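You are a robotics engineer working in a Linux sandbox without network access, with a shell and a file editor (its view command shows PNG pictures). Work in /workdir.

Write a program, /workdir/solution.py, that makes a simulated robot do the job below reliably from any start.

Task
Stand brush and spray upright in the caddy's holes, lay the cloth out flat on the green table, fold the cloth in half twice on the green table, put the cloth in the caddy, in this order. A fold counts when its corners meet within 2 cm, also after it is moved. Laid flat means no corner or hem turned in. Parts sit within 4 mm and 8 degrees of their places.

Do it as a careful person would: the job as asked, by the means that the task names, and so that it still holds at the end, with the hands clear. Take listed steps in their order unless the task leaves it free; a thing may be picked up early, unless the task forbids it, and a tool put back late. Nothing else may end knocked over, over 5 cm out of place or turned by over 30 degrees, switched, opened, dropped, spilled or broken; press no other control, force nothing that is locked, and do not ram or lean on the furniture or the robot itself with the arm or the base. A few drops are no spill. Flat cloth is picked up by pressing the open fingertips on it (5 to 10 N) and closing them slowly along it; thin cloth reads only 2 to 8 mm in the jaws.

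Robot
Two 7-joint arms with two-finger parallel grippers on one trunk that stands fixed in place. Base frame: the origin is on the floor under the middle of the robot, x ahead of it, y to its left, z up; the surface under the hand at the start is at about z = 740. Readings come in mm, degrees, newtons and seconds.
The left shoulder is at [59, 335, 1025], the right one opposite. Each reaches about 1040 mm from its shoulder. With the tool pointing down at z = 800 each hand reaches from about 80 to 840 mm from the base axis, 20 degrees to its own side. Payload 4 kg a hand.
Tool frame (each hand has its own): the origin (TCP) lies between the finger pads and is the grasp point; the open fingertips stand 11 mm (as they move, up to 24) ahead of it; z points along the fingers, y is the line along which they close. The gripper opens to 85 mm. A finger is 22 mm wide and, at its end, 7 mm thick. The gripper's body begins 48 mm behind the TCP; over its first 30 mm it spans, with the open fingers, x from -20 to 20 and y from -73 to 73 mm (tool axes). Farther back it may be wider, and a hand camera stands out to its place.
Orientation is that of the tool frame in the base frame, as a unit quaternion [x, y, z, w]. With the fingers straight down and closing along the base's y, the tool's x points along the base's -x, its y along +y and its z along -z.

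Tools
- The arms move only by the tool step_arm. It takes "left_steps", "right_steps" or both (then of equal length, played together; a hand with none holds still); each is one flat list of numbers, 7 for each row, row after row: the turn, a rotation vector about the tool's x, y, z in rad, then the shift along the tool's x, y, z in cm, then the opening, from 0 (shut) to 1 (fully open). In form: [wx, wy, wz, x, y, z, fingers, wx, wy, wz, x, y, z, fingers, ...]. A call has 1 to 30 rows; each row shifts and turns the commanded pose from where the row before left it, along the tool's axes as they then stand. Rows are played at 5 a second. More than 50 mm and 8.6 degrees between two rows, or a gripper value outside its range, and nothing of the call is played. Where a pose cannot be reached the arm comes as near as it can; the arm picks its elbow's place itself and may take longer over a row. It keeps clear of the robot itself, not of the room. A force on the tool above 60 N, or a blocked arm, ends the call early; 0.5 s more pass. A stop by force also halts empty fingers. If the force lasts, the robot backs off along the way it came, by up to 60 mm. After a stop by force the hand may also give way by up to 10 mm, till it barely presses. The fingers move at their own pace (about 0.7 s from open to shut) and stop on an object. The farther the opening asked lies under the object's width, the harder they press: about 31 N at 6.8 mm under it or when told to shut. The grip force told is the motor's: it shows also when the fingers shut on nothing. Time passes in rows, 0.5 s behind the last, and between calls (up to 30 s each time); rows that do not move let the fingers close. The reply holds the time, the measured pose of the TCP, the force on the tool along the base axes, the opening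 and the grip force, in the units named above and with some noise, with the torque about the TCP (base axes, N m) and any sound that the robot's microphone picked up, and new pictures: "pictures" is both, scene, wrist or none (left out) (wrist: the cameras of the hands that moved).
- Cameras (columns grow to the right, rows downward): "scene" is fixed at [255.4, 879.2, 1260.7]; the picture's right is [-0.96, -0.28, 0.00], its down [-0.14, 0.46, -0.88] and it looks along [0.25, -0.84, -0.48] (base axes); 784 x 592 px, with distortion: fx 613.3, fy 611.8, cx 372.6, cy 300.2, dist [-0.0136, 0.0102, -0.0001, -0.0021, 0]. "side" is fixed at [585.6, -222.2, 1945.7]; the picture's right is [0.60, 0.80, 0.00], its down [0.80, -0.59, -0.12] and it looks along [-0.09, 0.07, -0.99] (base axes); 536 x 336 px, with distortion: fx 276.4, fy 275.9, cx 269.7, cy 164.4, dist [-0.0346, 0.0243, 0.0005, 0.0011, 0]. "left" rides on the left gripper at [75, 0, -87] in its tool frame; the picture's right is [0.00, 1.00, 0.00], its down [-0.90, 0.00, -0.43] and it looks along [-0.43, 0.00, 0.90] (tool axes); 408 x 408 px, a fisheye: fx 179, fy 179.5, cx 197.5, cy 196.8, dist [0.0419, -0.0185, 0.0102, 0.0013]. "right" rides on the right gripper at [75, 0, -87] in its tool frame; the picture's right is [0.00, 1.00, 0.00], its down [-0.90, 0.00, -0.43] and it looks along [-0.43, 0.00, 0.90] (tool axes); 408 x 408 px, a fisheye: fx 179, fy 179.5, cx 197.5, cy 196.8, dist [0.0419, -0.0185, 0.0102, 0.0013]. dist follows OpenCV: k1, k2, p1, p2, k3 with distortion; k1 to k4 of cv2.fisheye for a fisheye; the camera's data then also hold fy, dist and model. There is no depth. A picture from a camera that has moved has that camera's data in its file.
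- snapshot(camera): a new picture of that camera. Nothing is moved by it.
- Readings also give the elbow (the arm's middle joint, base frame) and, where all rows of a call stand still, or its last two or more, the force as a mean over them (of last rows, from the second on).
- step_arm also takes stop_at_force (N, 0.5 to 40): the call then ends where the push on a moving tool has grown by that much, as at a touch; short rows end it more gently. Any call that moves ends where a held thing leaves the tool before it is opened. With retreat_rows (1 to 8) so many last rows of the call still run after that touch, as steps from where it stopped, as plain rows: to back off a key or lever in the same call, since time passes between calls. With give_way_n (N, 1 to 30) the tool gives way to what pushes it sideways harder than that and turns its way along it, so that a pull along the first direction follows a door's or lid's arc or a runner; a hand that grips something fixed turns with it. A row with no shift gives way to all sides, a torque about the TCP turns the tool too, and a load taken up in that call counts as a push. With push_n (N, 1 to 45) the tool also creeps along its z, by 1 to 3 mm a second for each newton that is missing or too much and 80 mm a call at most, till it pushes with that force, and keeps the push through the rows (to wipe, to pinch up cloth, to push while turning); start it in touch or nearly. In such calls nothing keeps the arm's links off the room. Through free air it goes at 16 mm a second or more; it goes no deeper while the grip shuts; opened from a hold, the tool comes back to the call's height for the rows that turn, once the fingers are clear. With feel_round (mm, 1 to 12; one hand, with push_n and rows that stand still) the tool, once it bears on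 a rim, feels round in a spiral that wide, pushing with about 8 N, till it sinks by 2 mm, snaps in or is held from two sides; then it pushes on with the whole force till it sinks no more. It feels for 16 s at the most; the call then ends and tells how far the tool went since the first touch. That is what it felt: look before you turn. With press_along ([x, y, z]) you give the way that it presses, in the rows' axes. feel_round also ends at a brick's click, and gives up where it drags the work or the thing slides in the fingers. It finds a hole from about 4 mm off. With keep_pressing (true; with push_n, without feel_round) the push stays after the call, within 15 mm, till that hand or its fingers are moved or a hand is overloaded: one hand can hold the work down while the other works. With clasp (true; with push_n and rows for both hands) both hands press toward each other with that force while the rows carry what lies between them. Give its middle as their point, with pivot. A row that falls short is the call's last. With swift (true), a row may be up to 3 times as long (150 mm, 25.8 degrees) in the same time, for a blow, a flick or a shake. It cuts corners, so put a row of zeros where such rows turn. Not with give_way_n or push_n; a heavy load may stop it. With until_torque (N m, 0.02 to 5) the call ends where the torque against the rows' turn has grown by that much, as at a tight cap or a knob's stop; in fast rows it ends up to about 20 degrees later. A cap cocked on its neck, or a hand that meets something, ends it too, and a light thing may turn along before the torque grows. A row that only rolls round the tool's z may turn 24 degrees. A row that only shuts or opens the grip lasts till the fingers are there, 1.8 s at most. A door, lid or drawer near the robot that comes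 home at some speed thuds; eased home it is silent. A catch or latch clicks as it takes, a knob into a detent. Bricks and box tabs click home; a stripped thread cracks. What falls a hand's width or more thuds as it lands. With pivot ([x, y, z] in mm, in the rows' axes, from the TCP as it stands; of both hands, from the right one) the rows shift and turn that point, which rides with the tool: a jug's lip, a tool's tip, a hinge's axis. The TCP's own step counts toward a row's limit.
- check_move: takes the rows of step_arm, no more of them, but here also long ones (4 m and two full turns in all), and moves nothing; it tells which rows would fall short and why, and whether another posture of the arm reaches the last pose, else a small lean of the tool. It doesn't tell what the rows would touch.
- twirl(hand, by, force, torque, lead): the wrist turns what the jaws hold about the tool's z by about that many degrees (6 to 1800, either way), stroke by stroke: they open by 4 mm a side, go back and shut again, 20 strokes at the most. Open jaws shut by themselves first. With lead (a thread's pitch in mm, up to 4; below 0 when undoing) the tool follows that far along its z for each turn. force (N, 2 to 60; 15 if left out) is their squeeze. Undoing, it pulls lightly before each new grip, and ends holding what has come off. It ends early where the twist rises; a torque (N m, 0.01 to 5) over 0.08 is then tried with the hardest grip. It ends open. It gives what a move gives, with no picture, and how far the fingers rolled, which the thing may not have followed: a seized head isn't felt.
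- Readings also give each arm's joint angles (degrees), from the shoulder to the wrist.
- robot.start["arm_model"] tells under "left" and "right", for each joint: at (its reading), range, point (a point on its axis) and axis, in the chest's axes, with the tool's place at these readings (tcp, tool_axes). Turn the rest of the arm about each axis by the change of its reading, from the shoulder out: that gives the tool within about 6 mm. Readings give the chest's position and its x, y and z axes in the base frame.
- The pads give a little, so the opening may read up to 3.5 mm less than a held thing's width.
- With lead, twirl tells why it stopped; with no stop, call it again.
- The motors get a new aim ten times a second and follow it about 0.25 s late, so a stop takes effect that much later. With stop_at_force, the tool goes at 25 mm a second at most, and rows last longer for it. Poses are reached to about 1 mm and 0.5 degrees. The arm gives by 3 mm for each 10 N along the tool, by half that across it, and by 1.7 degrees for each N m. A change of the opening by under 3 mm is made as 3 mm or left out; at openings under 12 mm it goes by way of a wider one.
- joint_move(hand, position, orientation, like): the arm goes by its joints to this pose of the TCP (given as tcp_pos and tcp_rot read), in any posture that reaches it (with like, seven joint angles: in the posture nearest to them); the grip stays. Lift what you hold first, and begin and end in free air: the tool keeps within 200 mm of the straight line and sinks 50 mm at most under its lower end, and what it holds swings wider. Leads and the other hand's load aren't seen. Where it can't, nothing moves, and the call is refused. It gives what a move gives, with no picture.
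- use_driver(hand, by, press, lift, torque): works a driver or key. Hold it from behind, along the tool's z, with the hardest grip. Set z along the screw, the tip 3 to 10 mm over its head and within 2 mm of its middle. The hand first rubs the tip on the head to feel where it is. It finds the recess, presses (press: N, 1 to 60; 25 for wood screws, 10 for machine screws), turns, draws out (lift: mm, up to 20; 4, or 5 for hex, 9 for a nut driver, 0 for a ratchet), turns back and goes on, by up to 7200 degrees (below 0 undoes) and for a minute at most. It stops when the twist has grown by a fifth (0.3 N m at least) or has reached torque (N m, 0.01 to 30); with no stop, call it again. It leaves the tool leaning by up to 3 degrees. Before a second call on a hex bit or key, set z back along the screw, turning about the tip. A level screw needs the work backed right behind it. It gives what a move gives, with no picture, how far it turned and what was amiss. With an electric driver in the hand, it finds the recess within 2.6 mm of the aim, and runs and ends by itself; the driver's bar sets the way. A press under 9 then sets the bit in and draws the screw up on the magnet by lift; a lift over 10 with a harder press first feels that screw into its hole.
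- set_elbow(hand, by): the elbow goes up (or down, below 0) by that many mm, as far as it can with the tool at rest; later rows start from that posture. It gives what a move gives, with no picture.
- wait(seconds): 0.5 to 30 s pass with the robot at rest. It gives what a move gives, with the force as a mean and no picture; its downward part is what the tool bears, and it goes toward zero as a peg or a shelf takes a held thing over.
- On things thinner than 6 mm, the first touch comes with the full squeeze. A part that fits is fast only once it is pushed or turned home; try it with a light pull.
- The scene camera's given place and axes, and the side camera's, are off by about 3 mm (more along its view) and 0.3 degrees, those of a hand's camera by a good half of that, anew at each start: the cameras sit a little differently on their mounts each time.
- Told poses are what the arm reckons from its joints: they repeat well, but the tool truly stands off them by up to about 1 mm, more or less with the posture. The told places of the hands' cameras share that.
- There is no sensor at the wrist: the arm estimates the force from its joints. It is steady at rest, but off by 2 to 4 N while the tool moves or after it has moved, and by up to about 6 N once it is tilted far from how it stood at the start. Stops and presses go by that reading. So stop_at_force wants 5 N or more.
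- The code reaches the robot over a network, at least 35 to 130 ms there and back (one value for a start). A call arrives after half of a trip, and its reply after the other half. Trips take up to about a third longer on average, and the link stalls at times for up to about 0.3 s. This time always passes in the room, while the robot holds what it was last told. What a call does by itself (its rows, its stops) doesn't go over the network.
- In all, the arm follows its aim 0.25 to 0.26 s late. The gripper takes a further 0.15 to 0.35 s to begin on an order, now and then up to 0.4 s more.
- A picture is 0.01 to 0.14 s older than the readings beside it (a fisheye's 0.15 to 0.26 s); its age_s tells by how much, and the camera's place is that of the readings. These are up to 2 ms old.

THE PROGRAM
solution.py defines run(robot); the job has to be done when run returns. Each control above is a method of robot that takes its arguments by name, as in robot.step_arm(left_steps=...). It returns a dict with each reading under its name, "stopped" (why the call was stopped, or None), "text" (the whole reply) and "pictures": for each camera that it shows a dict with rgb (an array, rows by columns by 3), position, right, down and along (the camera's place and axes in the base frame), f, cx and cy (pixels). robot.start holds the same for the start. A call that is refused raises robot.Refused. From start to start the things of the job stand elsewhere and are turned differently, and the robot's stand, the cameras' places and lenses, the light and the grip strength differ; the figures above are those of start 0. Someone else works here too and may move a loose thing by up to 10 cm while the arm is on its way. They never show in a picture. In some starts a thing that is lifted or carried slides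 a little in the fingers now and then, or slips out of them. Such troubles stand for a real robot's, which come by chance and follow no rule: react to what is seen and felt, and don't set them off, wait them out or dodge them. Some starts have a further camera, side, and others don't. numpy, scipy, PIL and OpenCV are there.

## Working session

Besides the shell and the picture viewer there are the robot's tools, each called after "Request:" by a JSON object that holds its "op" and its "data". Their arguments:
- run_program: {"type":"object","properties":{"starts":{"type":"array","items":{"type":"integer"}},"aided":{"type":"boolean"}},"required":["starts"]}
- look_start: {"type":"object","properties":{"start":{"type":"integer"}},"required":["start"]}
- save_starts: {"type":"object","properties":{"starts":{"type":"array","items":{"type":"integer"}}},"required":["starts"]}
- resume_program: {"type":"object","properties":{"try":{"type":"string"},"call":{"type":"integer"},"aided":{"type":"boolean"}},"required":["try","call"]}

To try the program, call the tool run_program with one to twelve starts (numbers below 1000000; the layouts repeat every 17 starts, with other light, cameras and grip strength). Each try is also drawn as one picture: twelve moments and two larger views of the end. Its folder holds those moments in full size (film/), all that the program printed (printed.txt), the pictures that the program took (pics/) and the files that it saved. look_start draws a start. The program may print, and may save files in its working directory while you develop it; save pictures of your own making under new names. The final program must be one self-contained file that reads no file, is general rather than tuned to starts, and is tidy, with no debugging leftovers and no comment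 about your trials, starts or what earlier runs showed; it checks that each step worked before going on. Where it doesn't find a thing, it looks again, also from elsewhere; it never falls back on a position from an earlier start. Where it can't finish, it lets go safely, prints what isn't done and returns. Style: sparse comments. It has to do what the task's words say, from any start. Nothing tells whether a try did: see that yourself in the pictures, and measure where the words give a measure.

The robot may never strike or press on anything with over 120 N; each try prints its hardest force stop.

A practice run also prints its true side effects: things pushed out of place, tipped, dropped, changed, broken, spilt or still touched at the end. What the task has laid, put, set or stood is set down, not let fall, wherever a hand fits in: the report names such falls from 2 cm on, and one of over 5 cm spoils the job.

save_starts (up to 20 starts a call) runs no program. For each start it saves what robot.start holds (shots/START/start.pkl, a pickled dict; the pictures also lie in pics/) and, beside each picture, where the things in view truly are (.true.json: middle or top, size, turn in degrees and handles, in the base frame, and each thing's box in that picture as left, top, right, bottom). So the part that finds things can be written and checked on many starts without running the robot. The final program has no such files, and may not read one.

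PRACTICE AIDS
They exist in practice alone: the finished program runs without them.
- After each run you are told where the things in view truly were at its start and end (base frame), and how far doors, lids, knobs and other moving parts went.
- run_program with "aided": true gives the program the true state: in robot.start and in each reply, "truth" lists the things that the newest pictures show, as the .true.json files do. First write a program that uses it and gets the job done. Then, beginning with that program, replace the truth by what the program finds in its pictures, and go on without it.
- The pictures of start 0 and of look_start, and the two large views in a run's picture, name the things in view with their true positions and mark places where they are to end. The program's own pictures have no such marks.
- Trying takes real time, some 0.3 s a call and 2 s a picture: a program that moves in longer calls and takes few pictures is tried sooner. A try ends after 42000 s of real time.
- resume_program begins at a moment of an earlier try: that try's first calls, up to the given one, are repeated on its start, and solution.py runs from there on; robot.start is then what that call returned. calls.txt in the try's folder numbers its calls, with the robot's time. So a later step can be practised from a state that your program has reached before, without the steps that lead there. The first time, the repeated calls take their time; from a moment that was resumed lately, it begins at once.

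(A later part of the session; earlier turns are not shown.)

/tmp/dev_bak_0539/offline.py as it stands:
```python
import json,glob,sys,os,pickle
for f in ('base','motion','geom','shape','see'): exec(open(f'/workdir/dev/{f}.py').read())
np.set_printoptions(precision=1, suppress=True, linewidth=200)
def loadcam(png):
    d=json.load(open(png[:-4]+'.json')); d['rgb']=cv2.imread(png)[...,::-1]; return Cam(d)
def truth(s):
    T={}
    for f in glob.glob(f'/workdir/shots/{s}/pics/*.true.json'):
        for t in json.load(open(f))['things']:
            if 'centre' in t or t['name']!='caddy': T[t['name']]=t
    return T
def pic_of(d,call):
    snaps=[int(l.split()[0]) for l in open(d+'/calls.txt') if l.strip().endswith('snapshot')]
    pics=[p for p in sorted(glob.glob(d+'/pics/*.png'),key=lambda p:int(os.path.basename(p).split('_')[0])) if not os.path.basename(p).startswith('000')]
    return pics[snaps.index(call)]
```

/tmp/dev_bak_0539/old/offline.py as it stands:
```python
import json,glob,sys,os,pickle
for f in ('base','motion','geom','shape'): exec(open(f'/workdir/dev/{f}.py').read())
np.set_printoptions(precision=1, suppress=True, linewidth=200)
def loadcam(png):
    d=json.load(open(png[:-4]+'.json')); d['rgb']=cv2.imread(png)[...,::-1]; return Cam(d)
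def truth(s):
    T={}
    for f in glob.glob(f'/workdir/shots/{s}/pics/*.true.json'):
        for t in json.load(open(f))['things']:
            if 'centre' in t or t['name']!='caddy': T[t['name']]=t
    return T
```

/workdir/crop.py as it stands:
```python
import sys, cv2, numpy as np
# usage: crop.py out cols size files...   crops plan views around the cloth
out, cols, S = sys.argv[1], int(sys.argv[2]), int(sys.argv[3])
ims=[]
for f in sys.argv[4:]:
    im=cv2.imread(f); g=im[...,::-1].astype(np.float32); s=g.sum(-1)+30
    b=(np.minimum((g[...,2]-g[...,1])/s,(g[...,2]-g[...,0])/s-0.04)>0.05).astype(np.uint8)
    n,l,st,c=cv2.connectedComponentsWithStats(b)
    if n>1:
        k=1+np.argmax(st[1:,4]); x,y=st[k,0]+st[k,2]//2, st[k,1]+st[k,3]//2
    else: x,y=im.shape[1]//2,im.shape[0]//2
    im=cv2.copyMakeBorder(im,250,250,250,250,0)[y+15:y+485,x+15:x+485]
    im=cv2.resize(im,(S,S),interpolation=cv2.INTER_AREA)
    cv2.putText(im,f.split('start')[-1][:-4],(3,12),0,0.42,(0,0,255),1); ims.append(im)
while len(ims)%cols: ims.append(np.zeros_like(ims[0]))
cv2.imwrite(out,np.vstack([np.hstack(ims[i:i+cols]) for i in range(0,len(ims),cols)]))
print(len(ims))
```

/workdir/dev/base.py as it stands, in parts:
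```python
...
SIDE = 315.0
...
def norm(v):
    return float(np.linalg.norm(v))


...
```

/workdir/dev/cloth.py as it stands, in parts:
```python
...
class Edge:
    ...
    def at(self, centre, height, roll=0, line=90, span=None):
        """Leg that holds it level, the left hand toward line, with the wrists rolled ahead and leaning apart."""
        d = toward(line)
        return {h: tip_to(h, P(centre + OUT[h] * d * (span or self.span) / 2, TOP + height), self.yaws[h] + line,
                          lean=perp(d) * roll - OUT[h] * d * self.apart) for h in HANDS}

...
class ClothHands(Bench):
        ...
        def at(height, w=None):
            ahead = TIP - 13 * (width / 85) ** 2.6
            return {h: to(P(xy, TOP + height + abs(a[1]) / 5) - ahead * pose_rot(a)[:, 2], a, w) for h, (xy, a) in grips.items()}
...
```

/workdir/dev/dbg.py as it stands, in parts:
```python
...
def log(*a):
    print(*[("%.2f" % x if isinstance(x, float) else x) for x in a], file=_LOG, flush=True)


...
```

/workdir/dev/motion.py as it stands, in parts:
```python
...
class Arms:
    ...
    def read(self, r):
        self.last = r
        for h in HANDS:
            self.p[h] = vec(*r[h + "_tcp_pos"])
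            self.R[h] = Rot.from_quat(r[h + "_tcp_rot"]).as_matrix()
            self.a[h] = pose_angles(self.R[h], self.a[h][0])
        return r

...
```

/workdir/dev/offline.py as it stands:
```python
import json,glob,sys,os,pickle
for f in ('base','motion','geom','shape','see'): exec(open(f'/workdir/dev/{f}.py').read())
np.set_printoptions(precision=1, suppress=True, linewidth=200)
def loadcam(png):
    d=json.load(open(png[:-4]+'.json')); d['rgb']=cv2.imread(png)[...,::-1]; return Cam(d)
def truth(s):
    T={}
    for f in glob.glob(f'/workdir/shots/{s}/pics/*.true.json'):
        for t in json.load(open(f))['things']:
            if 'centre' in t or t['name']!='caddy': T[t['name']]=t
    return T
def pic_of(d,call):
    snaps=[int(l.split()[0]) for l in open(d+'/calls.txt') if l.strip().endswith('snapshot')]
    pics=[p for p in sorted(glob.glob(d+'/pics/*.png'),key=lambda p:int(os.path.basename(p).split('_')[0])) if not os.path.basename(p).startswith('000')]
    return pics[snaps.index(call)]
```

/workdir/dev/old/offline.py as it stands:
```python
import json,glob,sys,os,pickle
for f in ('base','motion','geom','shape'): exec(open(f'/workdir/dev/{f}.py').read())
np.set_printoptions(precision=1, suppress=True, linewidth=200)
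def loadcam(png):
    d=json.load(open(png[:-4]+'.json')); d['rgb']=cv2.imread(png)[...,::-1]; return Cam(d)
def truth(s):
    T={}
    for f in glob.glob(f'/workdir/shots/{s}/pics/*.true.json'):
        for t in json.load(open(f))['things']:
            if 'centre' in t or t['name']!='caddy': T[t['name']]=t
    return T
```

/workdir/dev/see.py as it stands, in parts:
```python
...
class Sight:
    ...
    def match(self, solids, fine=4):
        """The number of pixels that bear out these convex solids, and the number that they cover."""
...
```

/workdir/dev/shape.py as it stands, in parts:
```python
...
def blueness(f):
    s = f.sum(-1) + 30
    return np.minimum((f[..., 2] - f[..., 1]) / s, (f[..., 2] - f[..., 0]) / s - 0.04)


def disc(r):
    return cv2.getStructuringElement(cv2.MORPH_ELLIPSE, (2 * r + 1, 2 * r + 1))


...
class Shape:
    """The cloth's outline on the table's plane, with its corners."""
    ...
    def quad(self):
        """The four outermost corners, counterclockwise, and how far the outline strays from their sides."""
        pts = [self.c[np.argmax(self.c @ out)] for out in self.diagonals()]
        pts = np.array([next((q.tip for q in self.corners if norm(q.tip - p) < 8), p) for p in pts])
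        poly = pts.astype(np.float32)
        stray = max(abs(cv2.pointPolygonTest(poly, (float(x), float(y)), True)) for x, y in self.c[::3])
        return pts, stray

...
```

```bash
cd /workdir; cat > b3.py <<'E'
import sys,re,glob
for f in sorted(glob.glob(f'/workdir/runs/{sys.argv[1]}_start*/log.txt'),key=lambda f:int(f.split('start')[1].split('/')[0])):
    k=f.split('start')[1].split('/')[0]
    if len(sys.argv)>2 and k not in sys.argv[2:]: continue
    out=[]; on=False
    for l in open(f):
        l=l.strip()
        if l.startswith('stage?'):
            on=True
            m=re.match(r'stage\? area (\S+) stray (\S+) skew (\S+) whole (\S+) \[(.*)\] gaps \[(.*)\] open (\S+)',l)
            a=float(m.group(1)); g=[round(float(x)) for x in m.group(6).split()]
            out.append('\n A%.2f'%a+('' if a<0.2 else ' st%.0f'%float(m.group(2)))+(' sk%.0f'%float(m.group(3)) if float(m.group(3))>18 and a>0.9 else '')+(' %s'%[round(float(x)) for x in m.group(5).split()] if 0.23<a<0.6 else '')+(' gaps%s'%(g if g[-1]<90 else g[:2]) if g[1]<45 and a>0.2 else '')+('' if m.group(4)=='True' else ' NOTWHOLE'))
        elif not on: continue
        elif l.startswith('slack'):
            a,b=re.findall(r'\[(.*?)\]',l); a=a.replace(',','').split(); b=[int(x) for x in b.split(',')]
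            out.append(','.join(a[:3])+'|'+','.join(a[3:])+(' B%d'%max(b) if max(b)>5 else ''))
        elif l.startswith('=='):
            p=l.split(); out.append(f"{p[1]}{p[2]}" + (f"#{p[3][5:]}" if p[2] not in('hang','hung','wipe') else ''))
        elif l.startswith('#'):
            m=re.search(r'j\[[^\]]*\] ([a-zA-Z].*)$',l)
            if "'like'" in l: out.append('JM')
            if m:
                t=m.group(1)
                if 'goes on pressing' in t or 'keeps pressing' in t: continue
                out.append('' if 'changed by as much' in t else '!'+l.split()[0]+('LOST' if 'left the tool' in t else ' '+re.sub(r'approached as far as the arm can|hand out of reach|\(1 is at[^)]*\)','',t)[:80]))
        elif l.startswith('area'): pass
        elif l.startswith('tip'): out.append('' if '[' in l else 'NOTIP')
        elif l.startswith('pinched'): out.append('w'+'/'.join('%.1f'%float(x) for x in l.split()[1:]))
        elif l.startswith('taut'): out.append('t%.0f'%float(l.split()[1]))
        else: out.append(l.replace('stroke ','')[:90])
    print('##',k,' '.join(x for x in out if x).replace(' \n','\n'))
E
python3 b3.py 030 | cut -c1-200
```

```text
## 53 
 A0.17 03first#36 w4.3 04hang 05hang t358 06tent#62 w2.3 t244
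 A0.49 st55 [8, 236, 309, 432] 07first#74 w2.9 08hang 09hang t306 10tent#101 w1.6 t251
 A0.78 st29 NOTWHOLE 11wipe 61@96
 A0.78 st30 30,37,10|69,36,37 12wipe 69@-83
 A0.80 st30 32,35,11|60,27,37 B11 13wipe 60@-81
 A0.80 st29 30,34,11|64,27,36 B9 14wipe 30@1
 A0.81 st20 22,32,7|61,31,14 B6 15wipe 22@-5
 A0.83 st16 14,23,6|65,31,8 B6 16wipe 14@-8
 A0.84 st10 12,18,7|66,33,6 B6 17wipe 33@-89
 A0.84 st11 17,23,10|65,26,7 B6 18wipe 23@-5
 A0.85 st6 9,0,7|67,34,12 19wipe 34@92
 A0.86 st10 11,5,10|65,30,9 20end0#175 TROUBLE cap end real 3446.49 t 344.30 done 2
## 54 
 A0.23 st41 03first#38 w6.1 04hang 05hang t357 06tent#68 w2.4 t258
 A0.92 st29 sk30 11,17,22|28,6,7 B21 07wipe 64@131
 A0.69 st26 12,39,126|47,19,8 B68 08wipe 126@15 !#87 left , : row 10 (row 10: the arm would meet the other arm; short by 11.0 mm and 
 A0.69 st25 10,37,124|47,20,8 B67 09wipe 124@-164
 A0.69 st25 12,37,121|47,22,7 B63 10wipe 121@15
 A0.71 st24 10,35,110|48,18,8 B27 11wipe 110@14
 A0.71 st23 11,34,106|50,15,7 B29 12wipe 106@-165
 A0.76 st47 9,11,7|117,55,13 B6 13wipe 117@-96
 A0.87 st18 1,20,42|28,16,9 14wipe 42@9
 A0.92 st11 sk24 8,12,8|24,17,5 15wipe 24@89
 A0.95 st7 8,10,7|4,6,5 16wipe 8@0
 A0.95 st6 sk22 3,8,5|12,10,6 17relay1#132 w2.4/2.7
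 A0.82 st12 51,57,49|2,6,6 18wipe 51@-2
 A0.93 st9 sk25 6,10,25|3,10,5 19wipe 25@0
 A0.96 st9 5,3,6|8,10,4 20wipe 8@91
 A0.95 st9 13,7,8|4,8,5 21wipe 13@0
 A0.95 st13 8,4,11|7,10,5 22wipe 11@0
 A0.94 st12 8,9,15|11,11,3 23end0#173 TROUBLE cap end real 3060.71 t 352.00 done 2
## 55 
 A0.18 04first#51 w3.2 05hang 06hang 07hang t318 08tent#85 w2.8 t237
 A0.40 st10 [40, 260, 286, 336] 09first#97 w3.5 10hang 11hang 12hang t326 13tent#131 w2.8 t268
 A0.70 st25 115,88,61|7,10,17 14relay-1#143 w2.5/2.5
 A0.80 st10 57,58,48|5,6,8 15wipe 57@-177
 A0.94 st7 16,13,14|4,5,10 16end0#160 TROUBLE cap end real 3781.91 t 351.00 done 2
## 56 
 A0.20 03first#38 w4.8 04hang 05hang t334 06tent#62 w2.4 t257
 A0.87 st29 14,36,20|27,10,16 B23 07wipe 68@129 !#78LOST
 A0.27 st37 [51, 101, 250, 286] NOTWHOLE 08first#82 w2.7 09hang t388 10tent#98 w2.1 t269
 A0.92 st8 sk28 17,11,18|5,12,16 11wipe 18@0
 A0.93 st7 sk28 16,11,15|7,11,9 12wipe 16@0
 A0.93 st6 sk26 16,10,12|9,11,9 13wipe 12@0
 A0.93 st6 sk24 13,8,12|12,11,8 14wipe 12@-92
 A0.93 st6 13,12,13|5,9,12 15wipe 12@0
 A0.94 st8 12,5,9|7,11,10 16wipe 10@88
 A0.94 st4 15,8,7|8,8,4 17wipe 8@90
 A0.94 st4 sk23 14,10,9|9,8,7 18wipe 14@-177
 A0.94 st4 12,9,8|8,7,9 19wipe 9@-89
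 A0.95 st3 sk20 11,7,10|9,7,6 20wipe 11@2
 A0.95 st4 7,7,7|10,7,6 21end1#170 TROUBLE cap end real 3420.20 t 350.10 done 3
## 57 
 A0.15 03first#39 w4.3 04hang 05hang t340 06tent#64 07hang t338 08tent#76 w1.9 !#83LOST t271
 A0.26 st48 [61, 83, 267, 325] NOTWHOLE 09first#90 w1.9 10hang 11hang t325 12tent#116 13hang t354 14tent#128 15hang t345 16tent#140
 A0.52 st43 [118, 182, 238, 348] 17first#144 w2.4 18hang t401 19tent#161 w2.9 t270
 A0.85 st15 44,30,34|8,17,16 20end0#173 TROUBLE cap end real 4082.06 t 372.70 done 2
## 58 
 A0.18 03first#39 w3.7 04hang 05hang t310 06tent#64 w2.4 t269
 A0.87 st25 23,49,39|-1,2,14 07wipe 39@-4
 A0.97 st5 7,5,7|3,4,6 08halve#82 moved!
 A0.96 st5 6,7,8|4,6,8 09wipe 8@-4
 A0.97 st4 6,3,4|-1,7,10 10wipe 10@84
 A0.97 st6 6,7,5|-1,4,8 11wipe 8@-95
 A0.98 st4 -1,7,7|0,1,2 12halve#105 moved!
 A0.97 st4 1,8,8|0,2,3 13wipe 8@-7
 A0.97 st3 1,0,5|4,5,5 14halve#116 moved!
 A0.97 st4 2,1,6|4,6,7 15halve#121 moved!
 A0.96 st4 2,2,7|4,8,6 16wipe 8@84
 A0.98 st5 2,6,5|-1,-3,3 17halve#132 moved!
 A0.97 st6 4,7,6|1,-2,3 18halve#137 moved!
 A0.97 st6 3,7,6|1,-1,3 19halve#142 moved!
 A0.97 st5 4,8,7|1,-1,4 20wipe 8@173
 A0.98 st4 2,3,4|3,1,3 21halve#153 moved!
 A0.97 st4 3,4,4|4,4,5 22halve#158 moved!
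 A0.97 st4 4,5,5|4,4,4 23halve#163 moved!
 A0.96 st4 4,5,5|4,5,5 24halve#168 moved!
 A0.96 st4 4,6,5|4,3,4 25halve#173 moved!
 A0.96 st4 4,5,4|4,4,3 26halve#178 moved!
 A0.97 st4 4,5,5|3,5,5 27halve#183 moved!
 A0.97 st4 5,5,4|5,4,5 28end1#188 TROUBLE cap end real 2771.26 t 343.50 done 3
## 59 
 A0.21 st43 NOTWHOLE 03first#38 w3.0 04hang t339 05tent#55 w1.5 !#60LOST
 A0.23 st53 06first#67 w3.0 07hang 08hang t337 09tent#92 w2.2 t266
 A0.84 st13 71,43,13|-1,13,14 10wipe 71@4
 A0.93 st7 10,12,12|1,12,14 11wipe 12@3
 A0.95 st6 8,7,5|3,11,11 12wipe 8@4
 A0.94 st7 8,8,9|4,13,10 13wipe 10@-85
 A0.94 st7 6,9,10|3,10,5 14wipe 9@3
 A0.95 st7 5,3,7|2,11,7 15wipe 11@-86
 A0.95 st5 9,5,7|2,3,7 16wipe 9@-175
 A0.94 st6 16,8,7|1,6,9 17wipe 9@93
 A0.95 st7 16,8,5|1,6,10 18wipe 8@-175
 A0.95 st6 8,9,7|4,7,8 19halve#158 w2.2/3.3
 A0.48 st8 [138, 157, 315, 319] gaps[7, 10] 20end0#169 TROUBLE cap end real 3305.00 t 340.70 done 2
## 60 
 A0.21 st34 03first#36 w3.9 04hang 05hang t323 06tent#62 w2.7 t259
 A0.75 st13 33,54,66|52,27,20 B11 07wipe 66@3
 A0.85 st14 20,28,68|17,14,11 08wipe 68@173
 A0.89 st12 12,22,64|7,8,12 09wipe 12@-6
 A0.89 st12 8,19,59|10,10,7 10wipe 59@-8
 A0.95 st6 11,2,5|16,9,5 11wipe 16@78
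 A0.96 st4 12,7,3|7,5,4 12wipe 12@168
 A0.97 st5 12,6,4|5,3,5 13halve#110 w2.7/2.4
 A0.49 st6 [154, 156, 317, 320] gaps[5, 6] 14quarter#121 w4.5/3.9
 A0.25 st2 [157, 158, 158, 161] gaps[6, 8, 14, 14, 16, 21] 15stow#132 w3.9 16hung
 A0.25 st10 [146, 154, 155, 163] gaps[8, 12, 18, 23, 23, 34] 17end4#146 TROUBLE the brush is not to be seen end real 3187.73 t 320.50 done 6
## 61 
 A0.18 03first#49 w4.9 04hang t313 05tent#65 w2.4 t256
 A0.94 st8 8,9,24|6,3,8 06wipe 24@-2
 A0.96 st4 3,5,14|7,5,2 07wipe 14@-1
 A0.97 st6 5,3,7|7,4,2 08halve#89 w2.7/2.4
 A0.49 st12 [143, 157, 318, 321] gaps[5, 10] 09first#100 w2.7 10hang t369 11tent#117 w2.4 t261
 A0.79 st13 71,63,51|4,5,18 12wipe 71@2
 A0.95 st9 7,7,13|9,10,7 13wipe 13@3
 A0.95 st9 9,6,8|7,12,6 14wipe 9@2
 A0.95 st11 7,6,9|8,12,6 15wipe 8@-86
 A0.96 st11 7,6,10|4,10,5 16wipe 10@-85
 A0.96 st8 12,8,8|3,3,6 17wipe 8@2
 A0.96 st9 11,4,8|4,5,6 18wipe 11@-177
 A0.96 st9 7,3,8|4,8,6 19end1#171 TROUBLE cap end real 3165.06 t 346.80 done 3
## 62 
 A0.19 03first#37 w2.8 04hang t334 05tent#53 w2.4 t268
 A0.83 st10 80,49,15|5,8,9 06relay1#65 w2.4/2.8
 A0.82 st6 45,52,60|6,6,2 07wipe 60@1
 A0.94 st10 9,7,9|13,12,3 08wipe 9@0
 A0.94 st10 7,8,11|14,13,5 09wipe 14@89
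 A0.96 st10 10,7,8|5,9,5 10wipe 10@-1
 A0.94 st13 10,8,9|13,15,6 11wipe 13@-94
 A0.94 st14 12,9,14|3,13,7 12wipe 9@-1
 A0.94 st9 11,6,11|6,15,8 13wipe 8@-88
 A0.95 st6 6,6,14|7,10,4 14wipe 14@179
 A0.93 st10 6,11,30|6,13,5 15wipe 13@87
 A0.96 st6 6,7,16|5,3,3 16relay-1#130 w2.4/2.4
 A0.89 st9 31,31,34|0,5,3 17wipe 34@-178
 A0.96 st8 10,6,16|-1,5,5 18wipe 16@179
 A0.96 st6 8,5,14|-1,6,6 19wipe 8@-179
 A0.96 st6 11,4,10|-1,7,8 20end1#159 TROUBLE cap end real 2993.42 t 340.90 done 3
## 63 
 A0.19 05first#62 w7.3 06hang 07hang t353 08tent#89 w2.4 t251
 A0.82 st26 30,49,42|4,10,46 09wipe 42@0
 A0.94 st5 sk20 16,11,8|5,8,16 10wipe 16@0
 A0.95 st3 5,8,8|5,8,6 11wipe 8@-1 !#117LOST
 A0.95 st4 6,8,10|4,11,9 12wipe 8@-2
 A0.95 st4 4,4,11|6,11,9 13wipe 9@87
 A0.95 st4 7,6,11|5,9,8 14wipe 8@-93
 A0.95 st5 4,9,10|5,7,4 15wipe 10@176
 A0.95 st6 5,7,12|5,7,7 16halve#145 w2.4/2.4
 A0.49 st6 [150, 156, 315, 319] gaps[7, 8] 17quarter#156 w3.5/8.8
 A0.28 st36 [152, 154, 156, 170] gaps[5, 5, 57, 59, 62, 63] 18end0#167 TROUBLE cap end real 3005.69 t 341.20 done 2
## 64 
 A0.18 03first#39 w8.4 04hang 05hang 06hang 07hang t353 08tent#83 w2.4 t234
 A0.86 st52 9,15,13|59,8,69 B46 09wipe 137@-57 !#99LOST
 A0.34 st63 [50, 218, 241, 252] NOTWHOLE 10first#103 w3.1 11hang t355 12tent#119 w2.8 t270
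 A0.74 st21 9,27,44|91,58,7 13relay1#131 w2.4/9.1
 A0.84 st16 35,47,44|11,10,-4 B7 14wipe 44@-1
 A0.85 st17 25,37,27|18,12,11 B7 15wipe 27@0
 A0.83 st17 20,40,39|22,14,12 B7 16end0#154 TROUBLE cap end real 3633.70 t 353.50 done 2
```

```bash
cd /workdir/runs; python3 ../crop.py /tmp/a.png 6 300 030_start53/{11,12,14,17,19,20}_*.png 030_start54/{07,08,09,10,12,13,14,15,17,18,19,23}_*.png 030_start56/{07,08,11,21}_*.png 030_start64/{09,10,13,14,15,16}_*.png 030_start62/{06,07,08,12,15,16}_*.png 030_start60/{08,10}_*.png
```

```text
36
```

View /tmp/a.png

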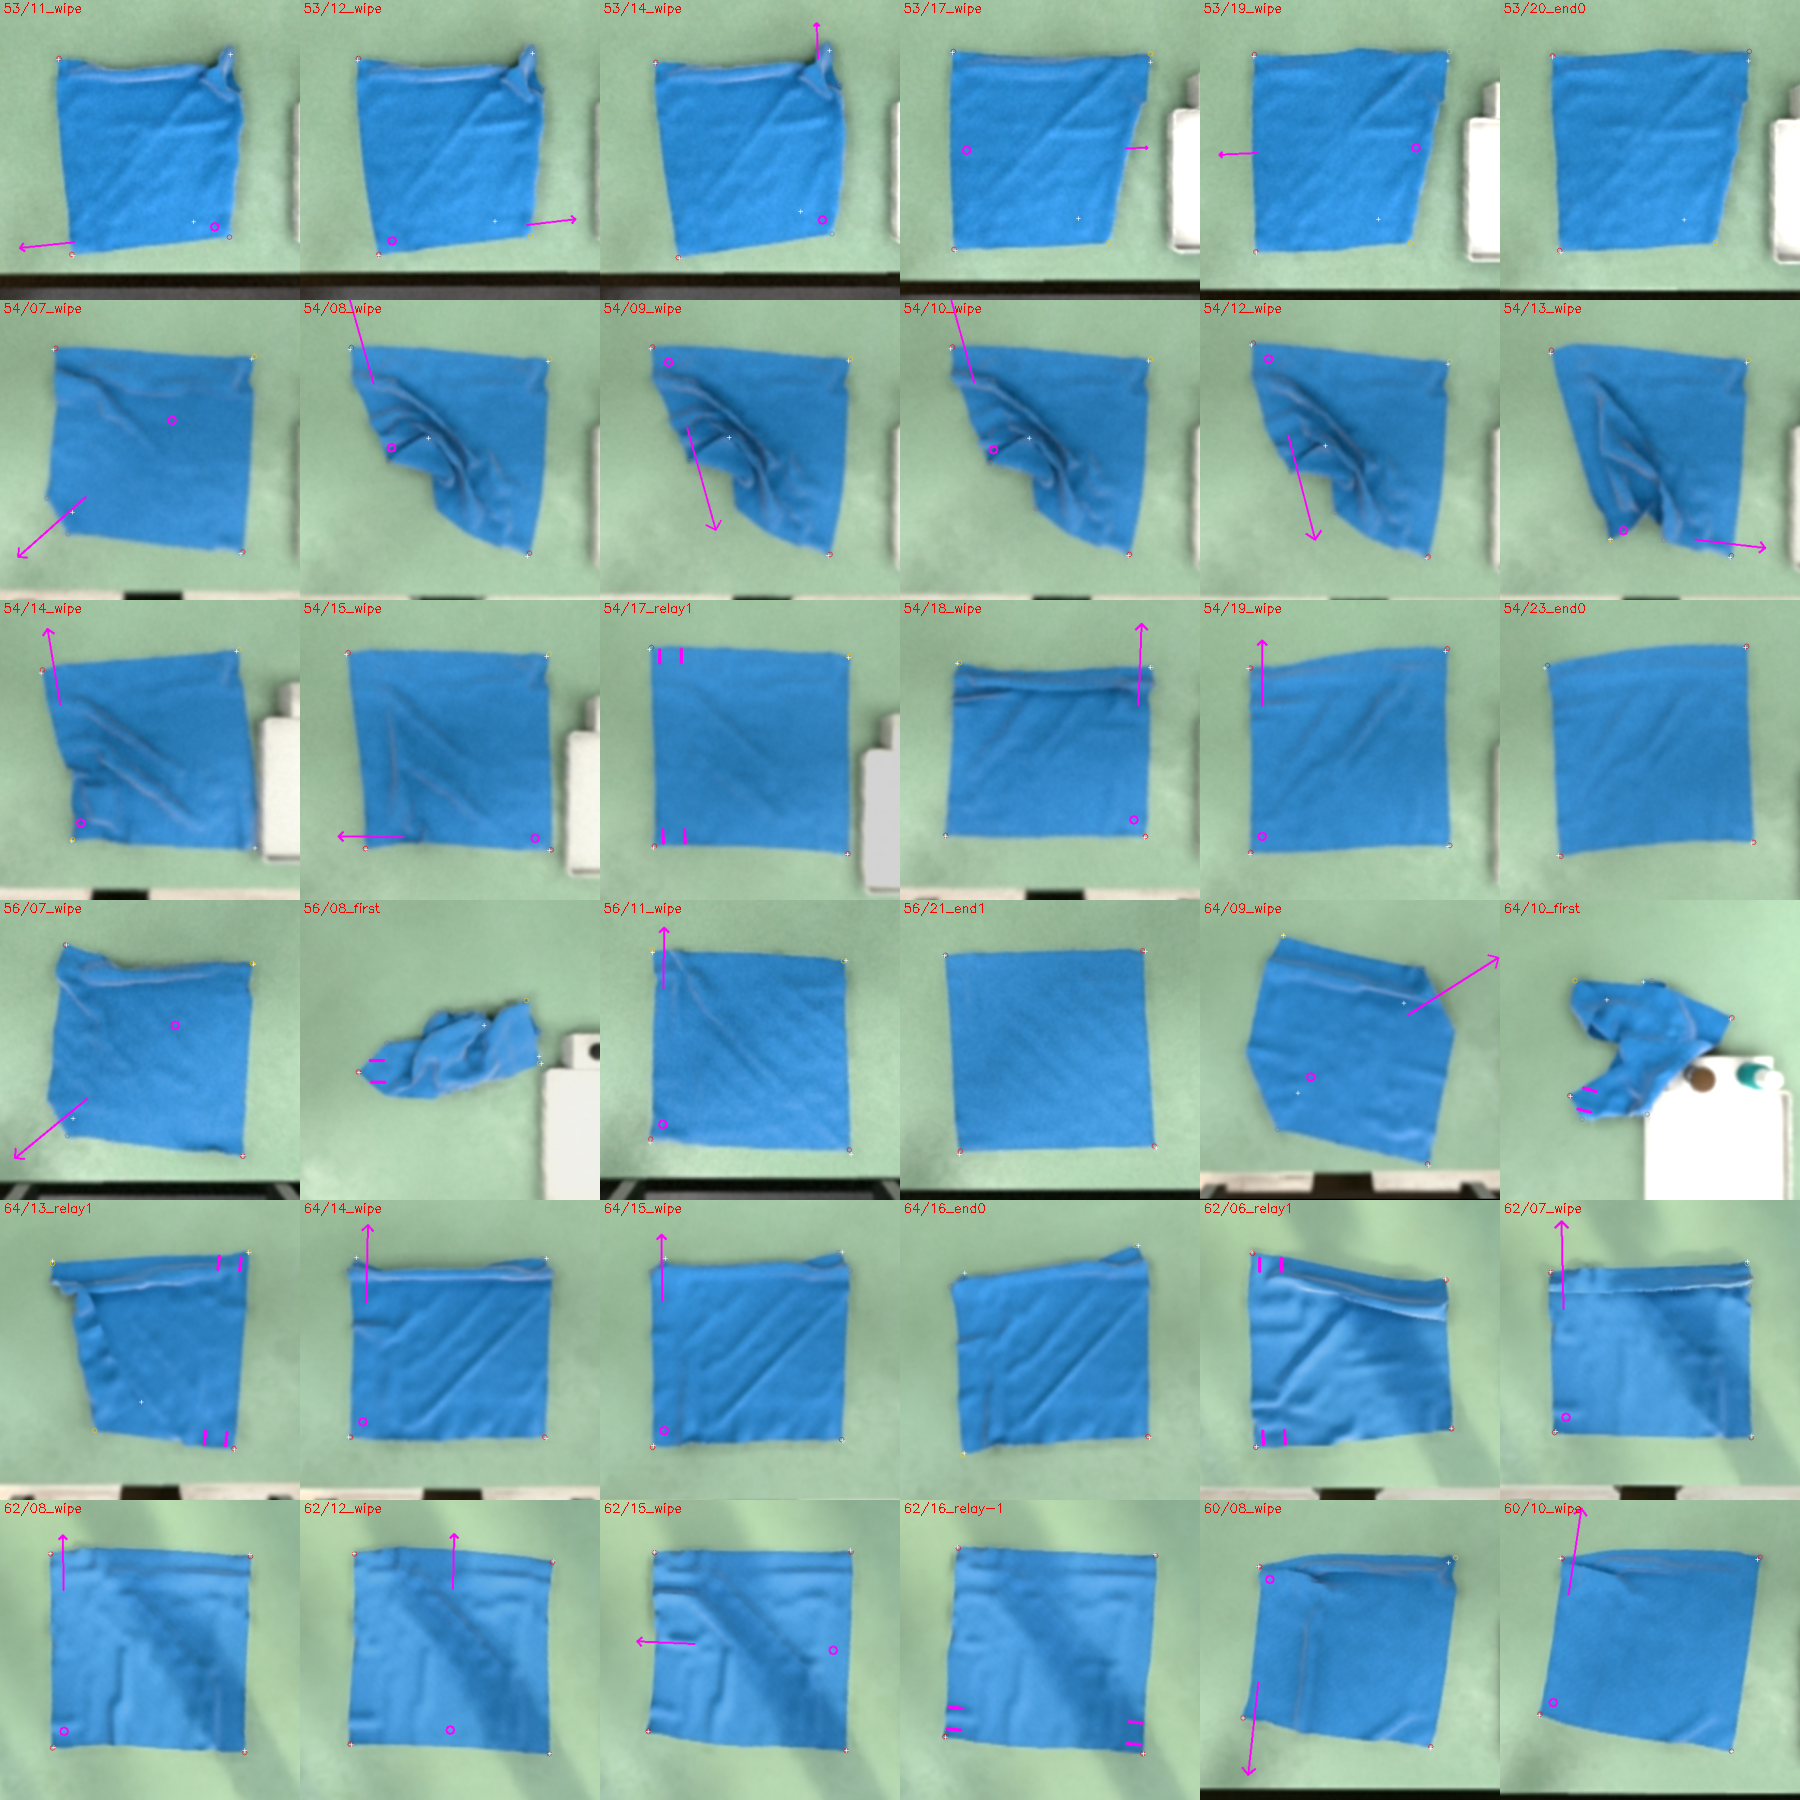

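```bash
cd /workdir/runs; grep -A9 "== 07 wipe" 030_start56/log.txt | cut -c1-330; grep -A8 "== 09 wipe" 030_start64/log.txt | cut -c1-330;  grep -A8 "== 07 wipe" 030_start54/log.txt | cut -c1-330; grep -A8 "== 07 wipe" 030_start58/log.txt | cut -c1-330; tail -22 030_start60/log.txt | cut -c1-200
```

```text
== 07 wipe call=74 t=155.1 real=1880 true [[561, 130, 746], [289, 120, 742], [231, -146, 753], [531, -163, 741]] top 766.0 open 0.88
     area 0.960 whole True [[ 229.8 -145.8] a79 r[309, 61] b2.6 w0.66] [[ 532.4 -160.6] a81 r[213, 41] b3.2 w0.45] [[561.2 132.3] a93 r[49, 69] b1.4 w0.76]
   stroke 68@129
  #75 t=159.7  | l [319.4, 99.0, 770.2] F[0.2, -0.4, -0.1] w2.4 g0.0 j[52, 34, 14, 125, -21, 23, -60] | r [435.0, -39.5, 769.1] F[-0.3, 0.3, 1.1] w2.4 g0.1 j[23, 46, -24, 100, 27, 40, -21]
  #76 t=160.9 {'push_n': 15, 'keep_pressing': True} | r [435.9, -38.9, 765.5] F[-0.9, -0.3, 12.7] w2.4 g0.1 j[23, 46, -23, 100, 28, 39, -21]
  #77 t=163.9 {'push_n': 6} | l [242.3, 198.9, 767.5] F[13.6, -16.8, -1.1] w4.5 g4.5 j[44, 31, 12, 141, -21, 16, -53]
  #78 t=165.6  | l [256.4, 144.2, 912.6] F[0.9, 1.1, -1.9] w32.7 g0.2 j[61, 11, 21, 123, -4, 53, -66] | r [423.9, -127.0, 901.1] F[-0.8, -1.1, 0.6] w2.4 g0.1 j[3, 29, -38, 104, 22, 54, 13] stopped in row 6 (right hand): the held thing left the tool; the commanded pose is now the measured one
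  #80 t=168.8  | l [400.1, 330.4, 1040.1] F[-0.5, -0.9, -1.7] w85.2 g0.2 j[36, 5, 40, 103, -4, 72, -55] | r [377.5, -141.1, 1073.0] F[-1.2, -1.2, 1.1] w85.2 g0.1 j[7, 10, -28, 92, 5, 79, -36]
   stage? area 0.267 stray 36.6 skew 16.9 whole False [ 50.6 100.7 250.  286.2] gaps [ 12.  99. 108. 210. 283. 286.] open 0.28
== 08 first call=82 t=168.8 real=1999 true [[447, -38, 745], [461, -324, 741], [472, -320, 741], [521, -234, 741]] top 789.0 open 0.28
== 09 wipe call=95 t=209.8 real=2487 true [[247, -135, 742], [502, -96, 741], [608, 93, 745], [361, 70, 742]] top 757.0 open 0.87
     area 0.948 whole True [[ 250.2 -133.4] a90 r[217, 253] b2.2 w0.97] [[606.5  92.7] a106 r[61, 237] b1.2 w0.31]
   stroke 137@-57
  #96 t=214.3  | l [386.3, 50.4, 769.0] F[1.3, 1.4, 2.4] w2.4 g0.1 j[48, 40, 11, 110, -13, 31, -61] | r [483.3, -102.6, 769.4] F[-0.2, -1.1, 1.4] w3.1 g0.0 j[21, 44, -12, 99, 14, 38, -7]
  #97 t=215.5 {'push_n': 15, 'keep_pressing': True} | l [387.4, 49.2, 765.3] F[-0.4, 1.4, 11.5] w2.4 g0.1 j[48, 40, 10, 110, -13, 30, -60]
  #98 t=219.7 {'push_n': 6} | r [561.9, -224.1, 766.0] F[-16.7, 23.4, 8.1] w5.6 g6.6 j[1, 49, -15, 90, 14, 44, 12]
  #99 t=221.6  | l [377.9, 27.0, 909.3] F[1.0, -0.3, -0.1] w34.3 g0.1 j[52, 27, 12, 99, -7, 56, -59] | r [514.1, -273.5, 910.1] F[-0.9, -1.1, 1.6] w1.8 g0.0 j[2, 28, -8, 97, 5, 54, -11] stopped in row 7 (right hand): the held thing left the tool; the commanded pose is now the measured one
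  #101 t=224.5  | l [400.2, 330.3, 1040.6] F[1.8, 1.5, 0.7] w84.7 g0.0 j[27, 5, 30, 103, -3, 73, -56] | r [486.2, -278.5, 1073.1] F[0.0, -1.1, -0.2] w85.0 g0.1 j[0, 17, -8, 82, 2, 82, -9]
   stage? area 0.340 stray 62.7 skew 39.0 whole False [ 50.1 217.9 241.1 252. ] gaps [ 64. 149. 161. 196. 212. 279.] open 0.33
== 07 wipe call=80 t=162.5 real=1886 true [[297, -137, 748], [602, -154, 741], [617, 157, 744], [362, 127, 742]] top 767.0 open 0.91
     area 1.013 whole True [[ 605.8 -157.6] a77 r[309, 41] b5.0 w0.22] [[619.5 152.6] a94 r[153, 309] b1.3 w0.92] [[ 300.2 -139.6] a88 r[265, 41] b0.8 w0.64]
   stroke 64@131
  #81 t=167.6  | l [387.2, 105.7, 770.4] F[1.1, 0.2, -0.5] w3.7 g0.0 j[41, 37, 9, 116, -12, 28, -64] | r [506.7, -29.4, 769.6] F[1.6, 0.4, 2.4] w2.4 g0.0 j[18, 53, -28, 86, 30, 49, -15]
  #82 t=168.7 {'push_n': 15, 'keep_pressing': True} | r [507.8, -29.0, 765.1] F[-0.3, -1.2, 11.2] w2.0 g0.2 j[18, 53, -28, 86, 30, 48, -15]
  #83 t=171.7 {'push_n': 6} | l [293.6, 210.4, 763.9] F[2.4, -3.4, 4.0] w2.0 g0.2 j[29, 31, 3, 141, -13, 8, -56]
  #84 t=175.3  | l [388.7, 1.2, 1069.9] F[0.8, 1.1, -0.7] w85.3 g0.0 j[47, 22, 3, 75, -1, 84, -44] | r [400.3, -331.1, 1034.9] F[1.1, 0.7, 1.1] w2.4 g0.0 j[-59, 22, -80, 101, 23, 77, 94]
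   stage? area 0.691 stray 26.4 skew 126.7 whole True [187.5 263.5 306.5 311.5] gaps [187. 224. 242. 307. 311. 427.] open 0.70
   slack [12, 39, 126, 47, 19, 8] [-1, 1, 0, 68]
== 07 wipe call=76 t=155.5 real=1766 true [[593, 139, 741], [590, -159, 741], [293, -152, 741], [316, 163, 741]] top 766.0 open 0.86
     area 0.958 whole True [[ 296.8 -146.9] a90 r[269, 309] b2.4 w0.97] [[ 591.6 -153.9] a80 r[193, 81] b2.0 w0.71] [[596.2 144.1] a94 r[57, 85] b2.0 w0.87] [[319.9 169.5] a93 r[309, 281] b2.2 w0.93]
   stroke 39@-4
  #77 t=160.2  | l [343.4, 148.0, 770.0] F[1.6, -0.7, 1.3] w2.0 g0.1 j[31, 34, -1, 127, 1, 20, 61] | r [535.2, 131.0, 770.5] F[-0.8, 0.5, 1.1] w2.7 g0.0 j[46, 64, 4, 51, -4, 66, -137]
  #78 t=161.4 {'push_n': 15, 'keep_pressing': True} | l [343.7, 147.9, 765.7] F[-1.0, 1.3, 15.9] w2.0 g0.1 j[32, 34, -1, 127, 1, 19, 61]
  #79 t=164.2 {'push_n': 6} | r [647.0, 120.4, 766.2] F[-3.0, -0.2, 3.9] w2.7 g1.2 j[38, 73, 5, 31, -5, 70, -131]
  #80 t=168.2  | l [366.2, 2.9, 1065.7] F[-0.3, 2.1, 1.4] w85.3 g0.1 j[58, 20, 16, 80, -6, 82, -41] | r [400.4, -330.9, 1036.2] F[-0.9, 1.3, 0.1] w2.7 g0.1 j[4, 5, 4, 103, 0, 71, -59]
   stage? area 0.968 stray 5.2 skew 4.5 whole True [306.1 310.5 310.5 313.5] gaps [305. 311. 312. 312. 436. 440.] open 0.97
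   slack [7, 5, 7, 3, 4, 6] [-1, -3, 3, -1]
     area 0.280 whole True [[237.4 -60.6] a91 r[157, 33] b3.4 w0.40] [[398.  -58.9] a90 r[157, 161] b2.1 w0.97] [[394.5  97.8] a93 r[157, 161] b1.2 w0.94] [[236.3  97.2] a91 r[157, 161] b2.6 w0.93]
  #133 t=286.7  | l [400.8, 329.4, 1040.1] F[0.1, -0.1, -1.8] w85.2 g0.1 j[37, 6, 41, 103, -4, 73, -55] | r [381.0, 20.1, 867.3] F[0.1, 0.6, -1.2] w63.9 g0.0 j[48, 35, 4, 93, -6, 55, 49]
  #135 t=288.2  | r [381.2, 18.7, 769.6] F[0.2, 0.4, 0.3] w63.9 g0.0 j[47, 44, 2, 97, -6, 41, 50]
  #136 t=289.4 {'push_n': 6} | r [380.0, 18.3, 763.0] F[0.1, 0.0, 0.3] w63.9 g0.0 j[47, 45, 2, 98, -6, 40, 50]
  #137 t=292.6 {'push_n': 6} | r [357.2, 19.6, 765.8] F[2.0, -0.5, 5.2] w14.1 g2.5 j[48, 43, 1, 101, -6, 38, 48]
  #138 t=294.1  | r [351.2, 18.2, 766.5] F[0.5, 0.1, 1.2] w3.9 g6.3 j[49, 43, 1, 102, -6, 38, 48]
  #139 t=295.6  | r [351.5, 18.6, 768.2] F[-0.2, -0.1, -1.0] w3.9 g6.4 j[49, 43, 1, 102, -6, 38, 48]
   pinched 3.90
  #140 t=300.2  | r [342.8, -194.8, 939.7] F[0.1, 0.6, 0.3] w3.9 g6.2 j[47, 9, 25, 120, -4, 52, -20]
== 16 hung call=141 t=300.2 real=3090 true [[276, -194, 795], [278, -203, 772], [287, -175, 784], [283, -179, 785]] top 941.0 open 0.09
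  #142 t=303.5  | r [342.7, -390.2, 778.9] F[1.3, 0.5, 0.7] w3.9 g6.5 j[-36, 43, 6, 122, -41, 50, 78]
  #143 t=305.9  | r [343.3, -422.1, 824.0] F[-0.2, 0.8, 0.0] w26.1 g0.0 j[-37, 37, 10, 117, -35, 59, 73]
  #144 t=308.4  | l [400.1, 330.4, 1039.9] F[-0.1, 1.8, -2.7] w85.2 g0.0 j[36, 6, 41, 103, -4, 73, -54] | r [267.2, -328.8, 1073.2] F[-0.6, 0.3, -0.9] w85.2 g0.0 j[-13, -14, -9, 113, -2, 81, 4]
   stage? area 0.247 stray 9.7 skew 6.5 whole True [146.2 154.2 154.9 162.6] gaps [ 8. 12. 18. 23. 23. 34.] open 0.26
== 17 end4 call=146 t=308.4 real=3151 true [[263, -261, 748], [273, -241, 752], [291, -243, 755], [279, -246, 754]] top 772.0 open 0.26
     area 0.273 whole True [[ 266.8 -401.7] a89 r[157, 145] b3.0 w0.92] [[ 421.  -399.6] a90 r[153, 153] b2.6 w0.94] [[ 423.3 -244.7] a91 r[149, 153] b2.8 w0.92]
  #148 t=313.2  | l [499.4, 123.5, 1122.5] F[1.1, 1.3, -0.9] w85.2 g0.2 j[46, 26, 38, 63, -15, 96, -103] | r [531.5, -244.4, 1121.7] F[0.7, 0.0, 0.6] w85.2 g0.1 j[3, 24, -13, 62, 5, 94, -104]
  #152 t=315.5  | l [589.9, 186.0, 1122.9] F[1.2, -0.3, -1.1] w85.2 g0.0 j[29, 36, 36, 45, -21, 104, -94] | r [619.7, -184.9, 1123.5] F[0.4, 1.1, -0.6] w85.2 g0.0 j[12, 42, -11, 31, 8, 107, -107]
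  #156 t=318.2  | l [410.3, 74.3, 1123.5] F[-0.2, 0.3, -1.8] w85.2 g0.0 j[61, 18, 37, 74, -11, 92, -115] | r [439.6, -294.6, 1121.9] F[-0.1, 0.5, -0.2] w85.2 g0.0 j[-5, 10, -13, 82, 2, 88, -97]
  #160 t=320.5  | l [500.0, 125.6, 1122.9] F[-1.4, -0.6, -0.7] w85.2 g0.2 j[46, 26, 38, 62, -16, 97, -103] | r [530.4, -245.9, 1122.7] F[-0.1, 0.6, 0.3] w85.2 g0.1 j[2, 24, -13, 63, 5, 94, -104]
TROUBLE the brush is not to be seen
end real 3187.73 t 320.50 done 6
```

```bash
cd /workdir; cat >> dev/offline.py <<'E'
import re
def surveys(d,tags='first|end\\d|relay-?1|wipe|halve|quarter|stow'):
    """(number, tag, cam, box, true corners, open) of each survey in a run folder"""
    L=open(d+'/log.txt').read()
    e=[int(x) for x in re.search(r'table \((.*?)\)',L).group(1).split(',')]
    snaps=[int(l.split()[0]) for l in open(d+'/calls.txt') if l.strip().endswith('snapshot')]
    pics=[p for p in sorted(glob.glob(d+'/pics/*.png'),key=lambda p:int(os.path.basename(p).split('_')[0])) if not os.path.basename(p).startswith('000')]
    for m in re.finditer(r'== (\d+) (%s) call=(\d+) .*true (\[.*\]\]) top (\S+) open (\S+)'%tags,L):
        k=max(i for i,x in enumerate(snaps) if x<=int(m.group(3)))
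        yield m.group(1),m.group(2),pics[k-1],(e[0]-40,e[1],e[2],e[3]+40),np.array(eval(m.group(4)),float),float(m.group(6))
E
cat > /tmp/t_bias.py <<'E'
exec(open('/workdir/dev/offline.py').read())
for d in sorted(glob.glob('/workdir/runs/030_start*')+glob.glob('/workdir/runs/028_start*')):
    rows=[]
    for n,tag,pic,box,tc,op in surveys(d):
        if op<0.9: continue
        s=Shape(loadcam(pic),box,741.5); q=s.quad()[0]
        t=np.array([min(tc[:,:2],key=lambda c:norm(c-p)) for p in q])
        side=lambda c:np.linalg.norm(c-np.roll(c,1,0),axis=1)
        b=blueness(s.image); ring=(cv2.dilate(s.mask,disc(20))-cv2.dilate(s.mask,disc(10)))>0
        rows.append((100*(s.area/SIDE**2-op),np.median(side(q)-side(t)),1000*np.median(b[s.mask>0]),1000*np.median(b[ring]),*np.median(q-t,0),side(t).max(),100*op))
    if rows: print(d[-11:],len(rows),np.median(rows,0),np.max(rows,0)[-2:])
E
python3 /tmp/t_bias.py
```

```text
028_start36 2 [  0.8  -1.2 158.7 -55.4  -0.8   1.4 314.3  93. ] [314.8  96. ]
028_start38 3 [ -0.4  -2.6 149.  -58.9   3.2   3.1 314.6  94. ] [315.  95.]
028_start39 3 [ -1.4  -0.8 148.6 -54.4  -0.1   4.4 308.1  92. ] [313.8  94. ]
028_start40 3 [  0.3   0.5 144.  -59.7   1.8   0.7 314.1  94. ] [315.2  94. ]
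028_start41 3 [ -1.3   1.5 141.6 -54.7  -2.2  -0.1 311.3  93. ] [311.9  93. ]
028_start42 6 [  0.1  -0.2 149.8 -57.   -0.1   0.7 311.4  93. ] [314.3  96. ]
028_start43 5 [  0.2  -1.3 153.  -58.9   0.9  -0.3 310.9  92. ] [318.  97.]
028_start45 3 [ -1.2  -1.3 154.5 -56.9  -0.7   4.  310.1  94. ] [310.6  94. ]
028_start51 1 [ -1.2  -2.1 154.2 -60.1   5.5   2.4 312.2  91. ] [312.2  91. ]
028_start52 1 [  0.6  -1.4 155.5 -56.6  -1.4   4.2 316.2  94. ] [316.2  94. ]
030_start54 9 [  0.5   0.5 150.8 -58.7   2.6  -2.7 312.2  95. ] [315.6  95. ]
030_start55 1 [ -3.4  -3.1 153.4 -57.2  -3.9   0.4 310.9  97. ] [310.9  97. ]
030_start56 11 [ -2.2  -4.6 148.3 -56.2   2.    1.  312.5  95. ] [315.5  98. ]
030_start58 21 [  0.2   1.4 147.4 -62.    4.6   5.2 313.4  97. ] [316.3  98. ]
030_start59 9 [ -1.4  -0.3 151.5 -56.1  -2.6   2.6 312.2  96. ] [313.6  97. ]
030_start60 5 [ -1.5  -0.1 149.9 -57.5   2.6  -2.1 309.3  97. ] [313.8  98. ]
030_start61 10 [ -1.   -2.  151.5 -58.4   1.5   0.4 313.7  96.5] [315.6  98. ]
030_start62 12 [ -0.4  -0.9 134.9 -63.8  -0.7   0.1 313.   95. ] [316.1  97. ]
030_start63 7 [ -2.2  -2.9 155.8 -57.8   0.4   2.3 313.5  97. ] [316.1  98. ]
```

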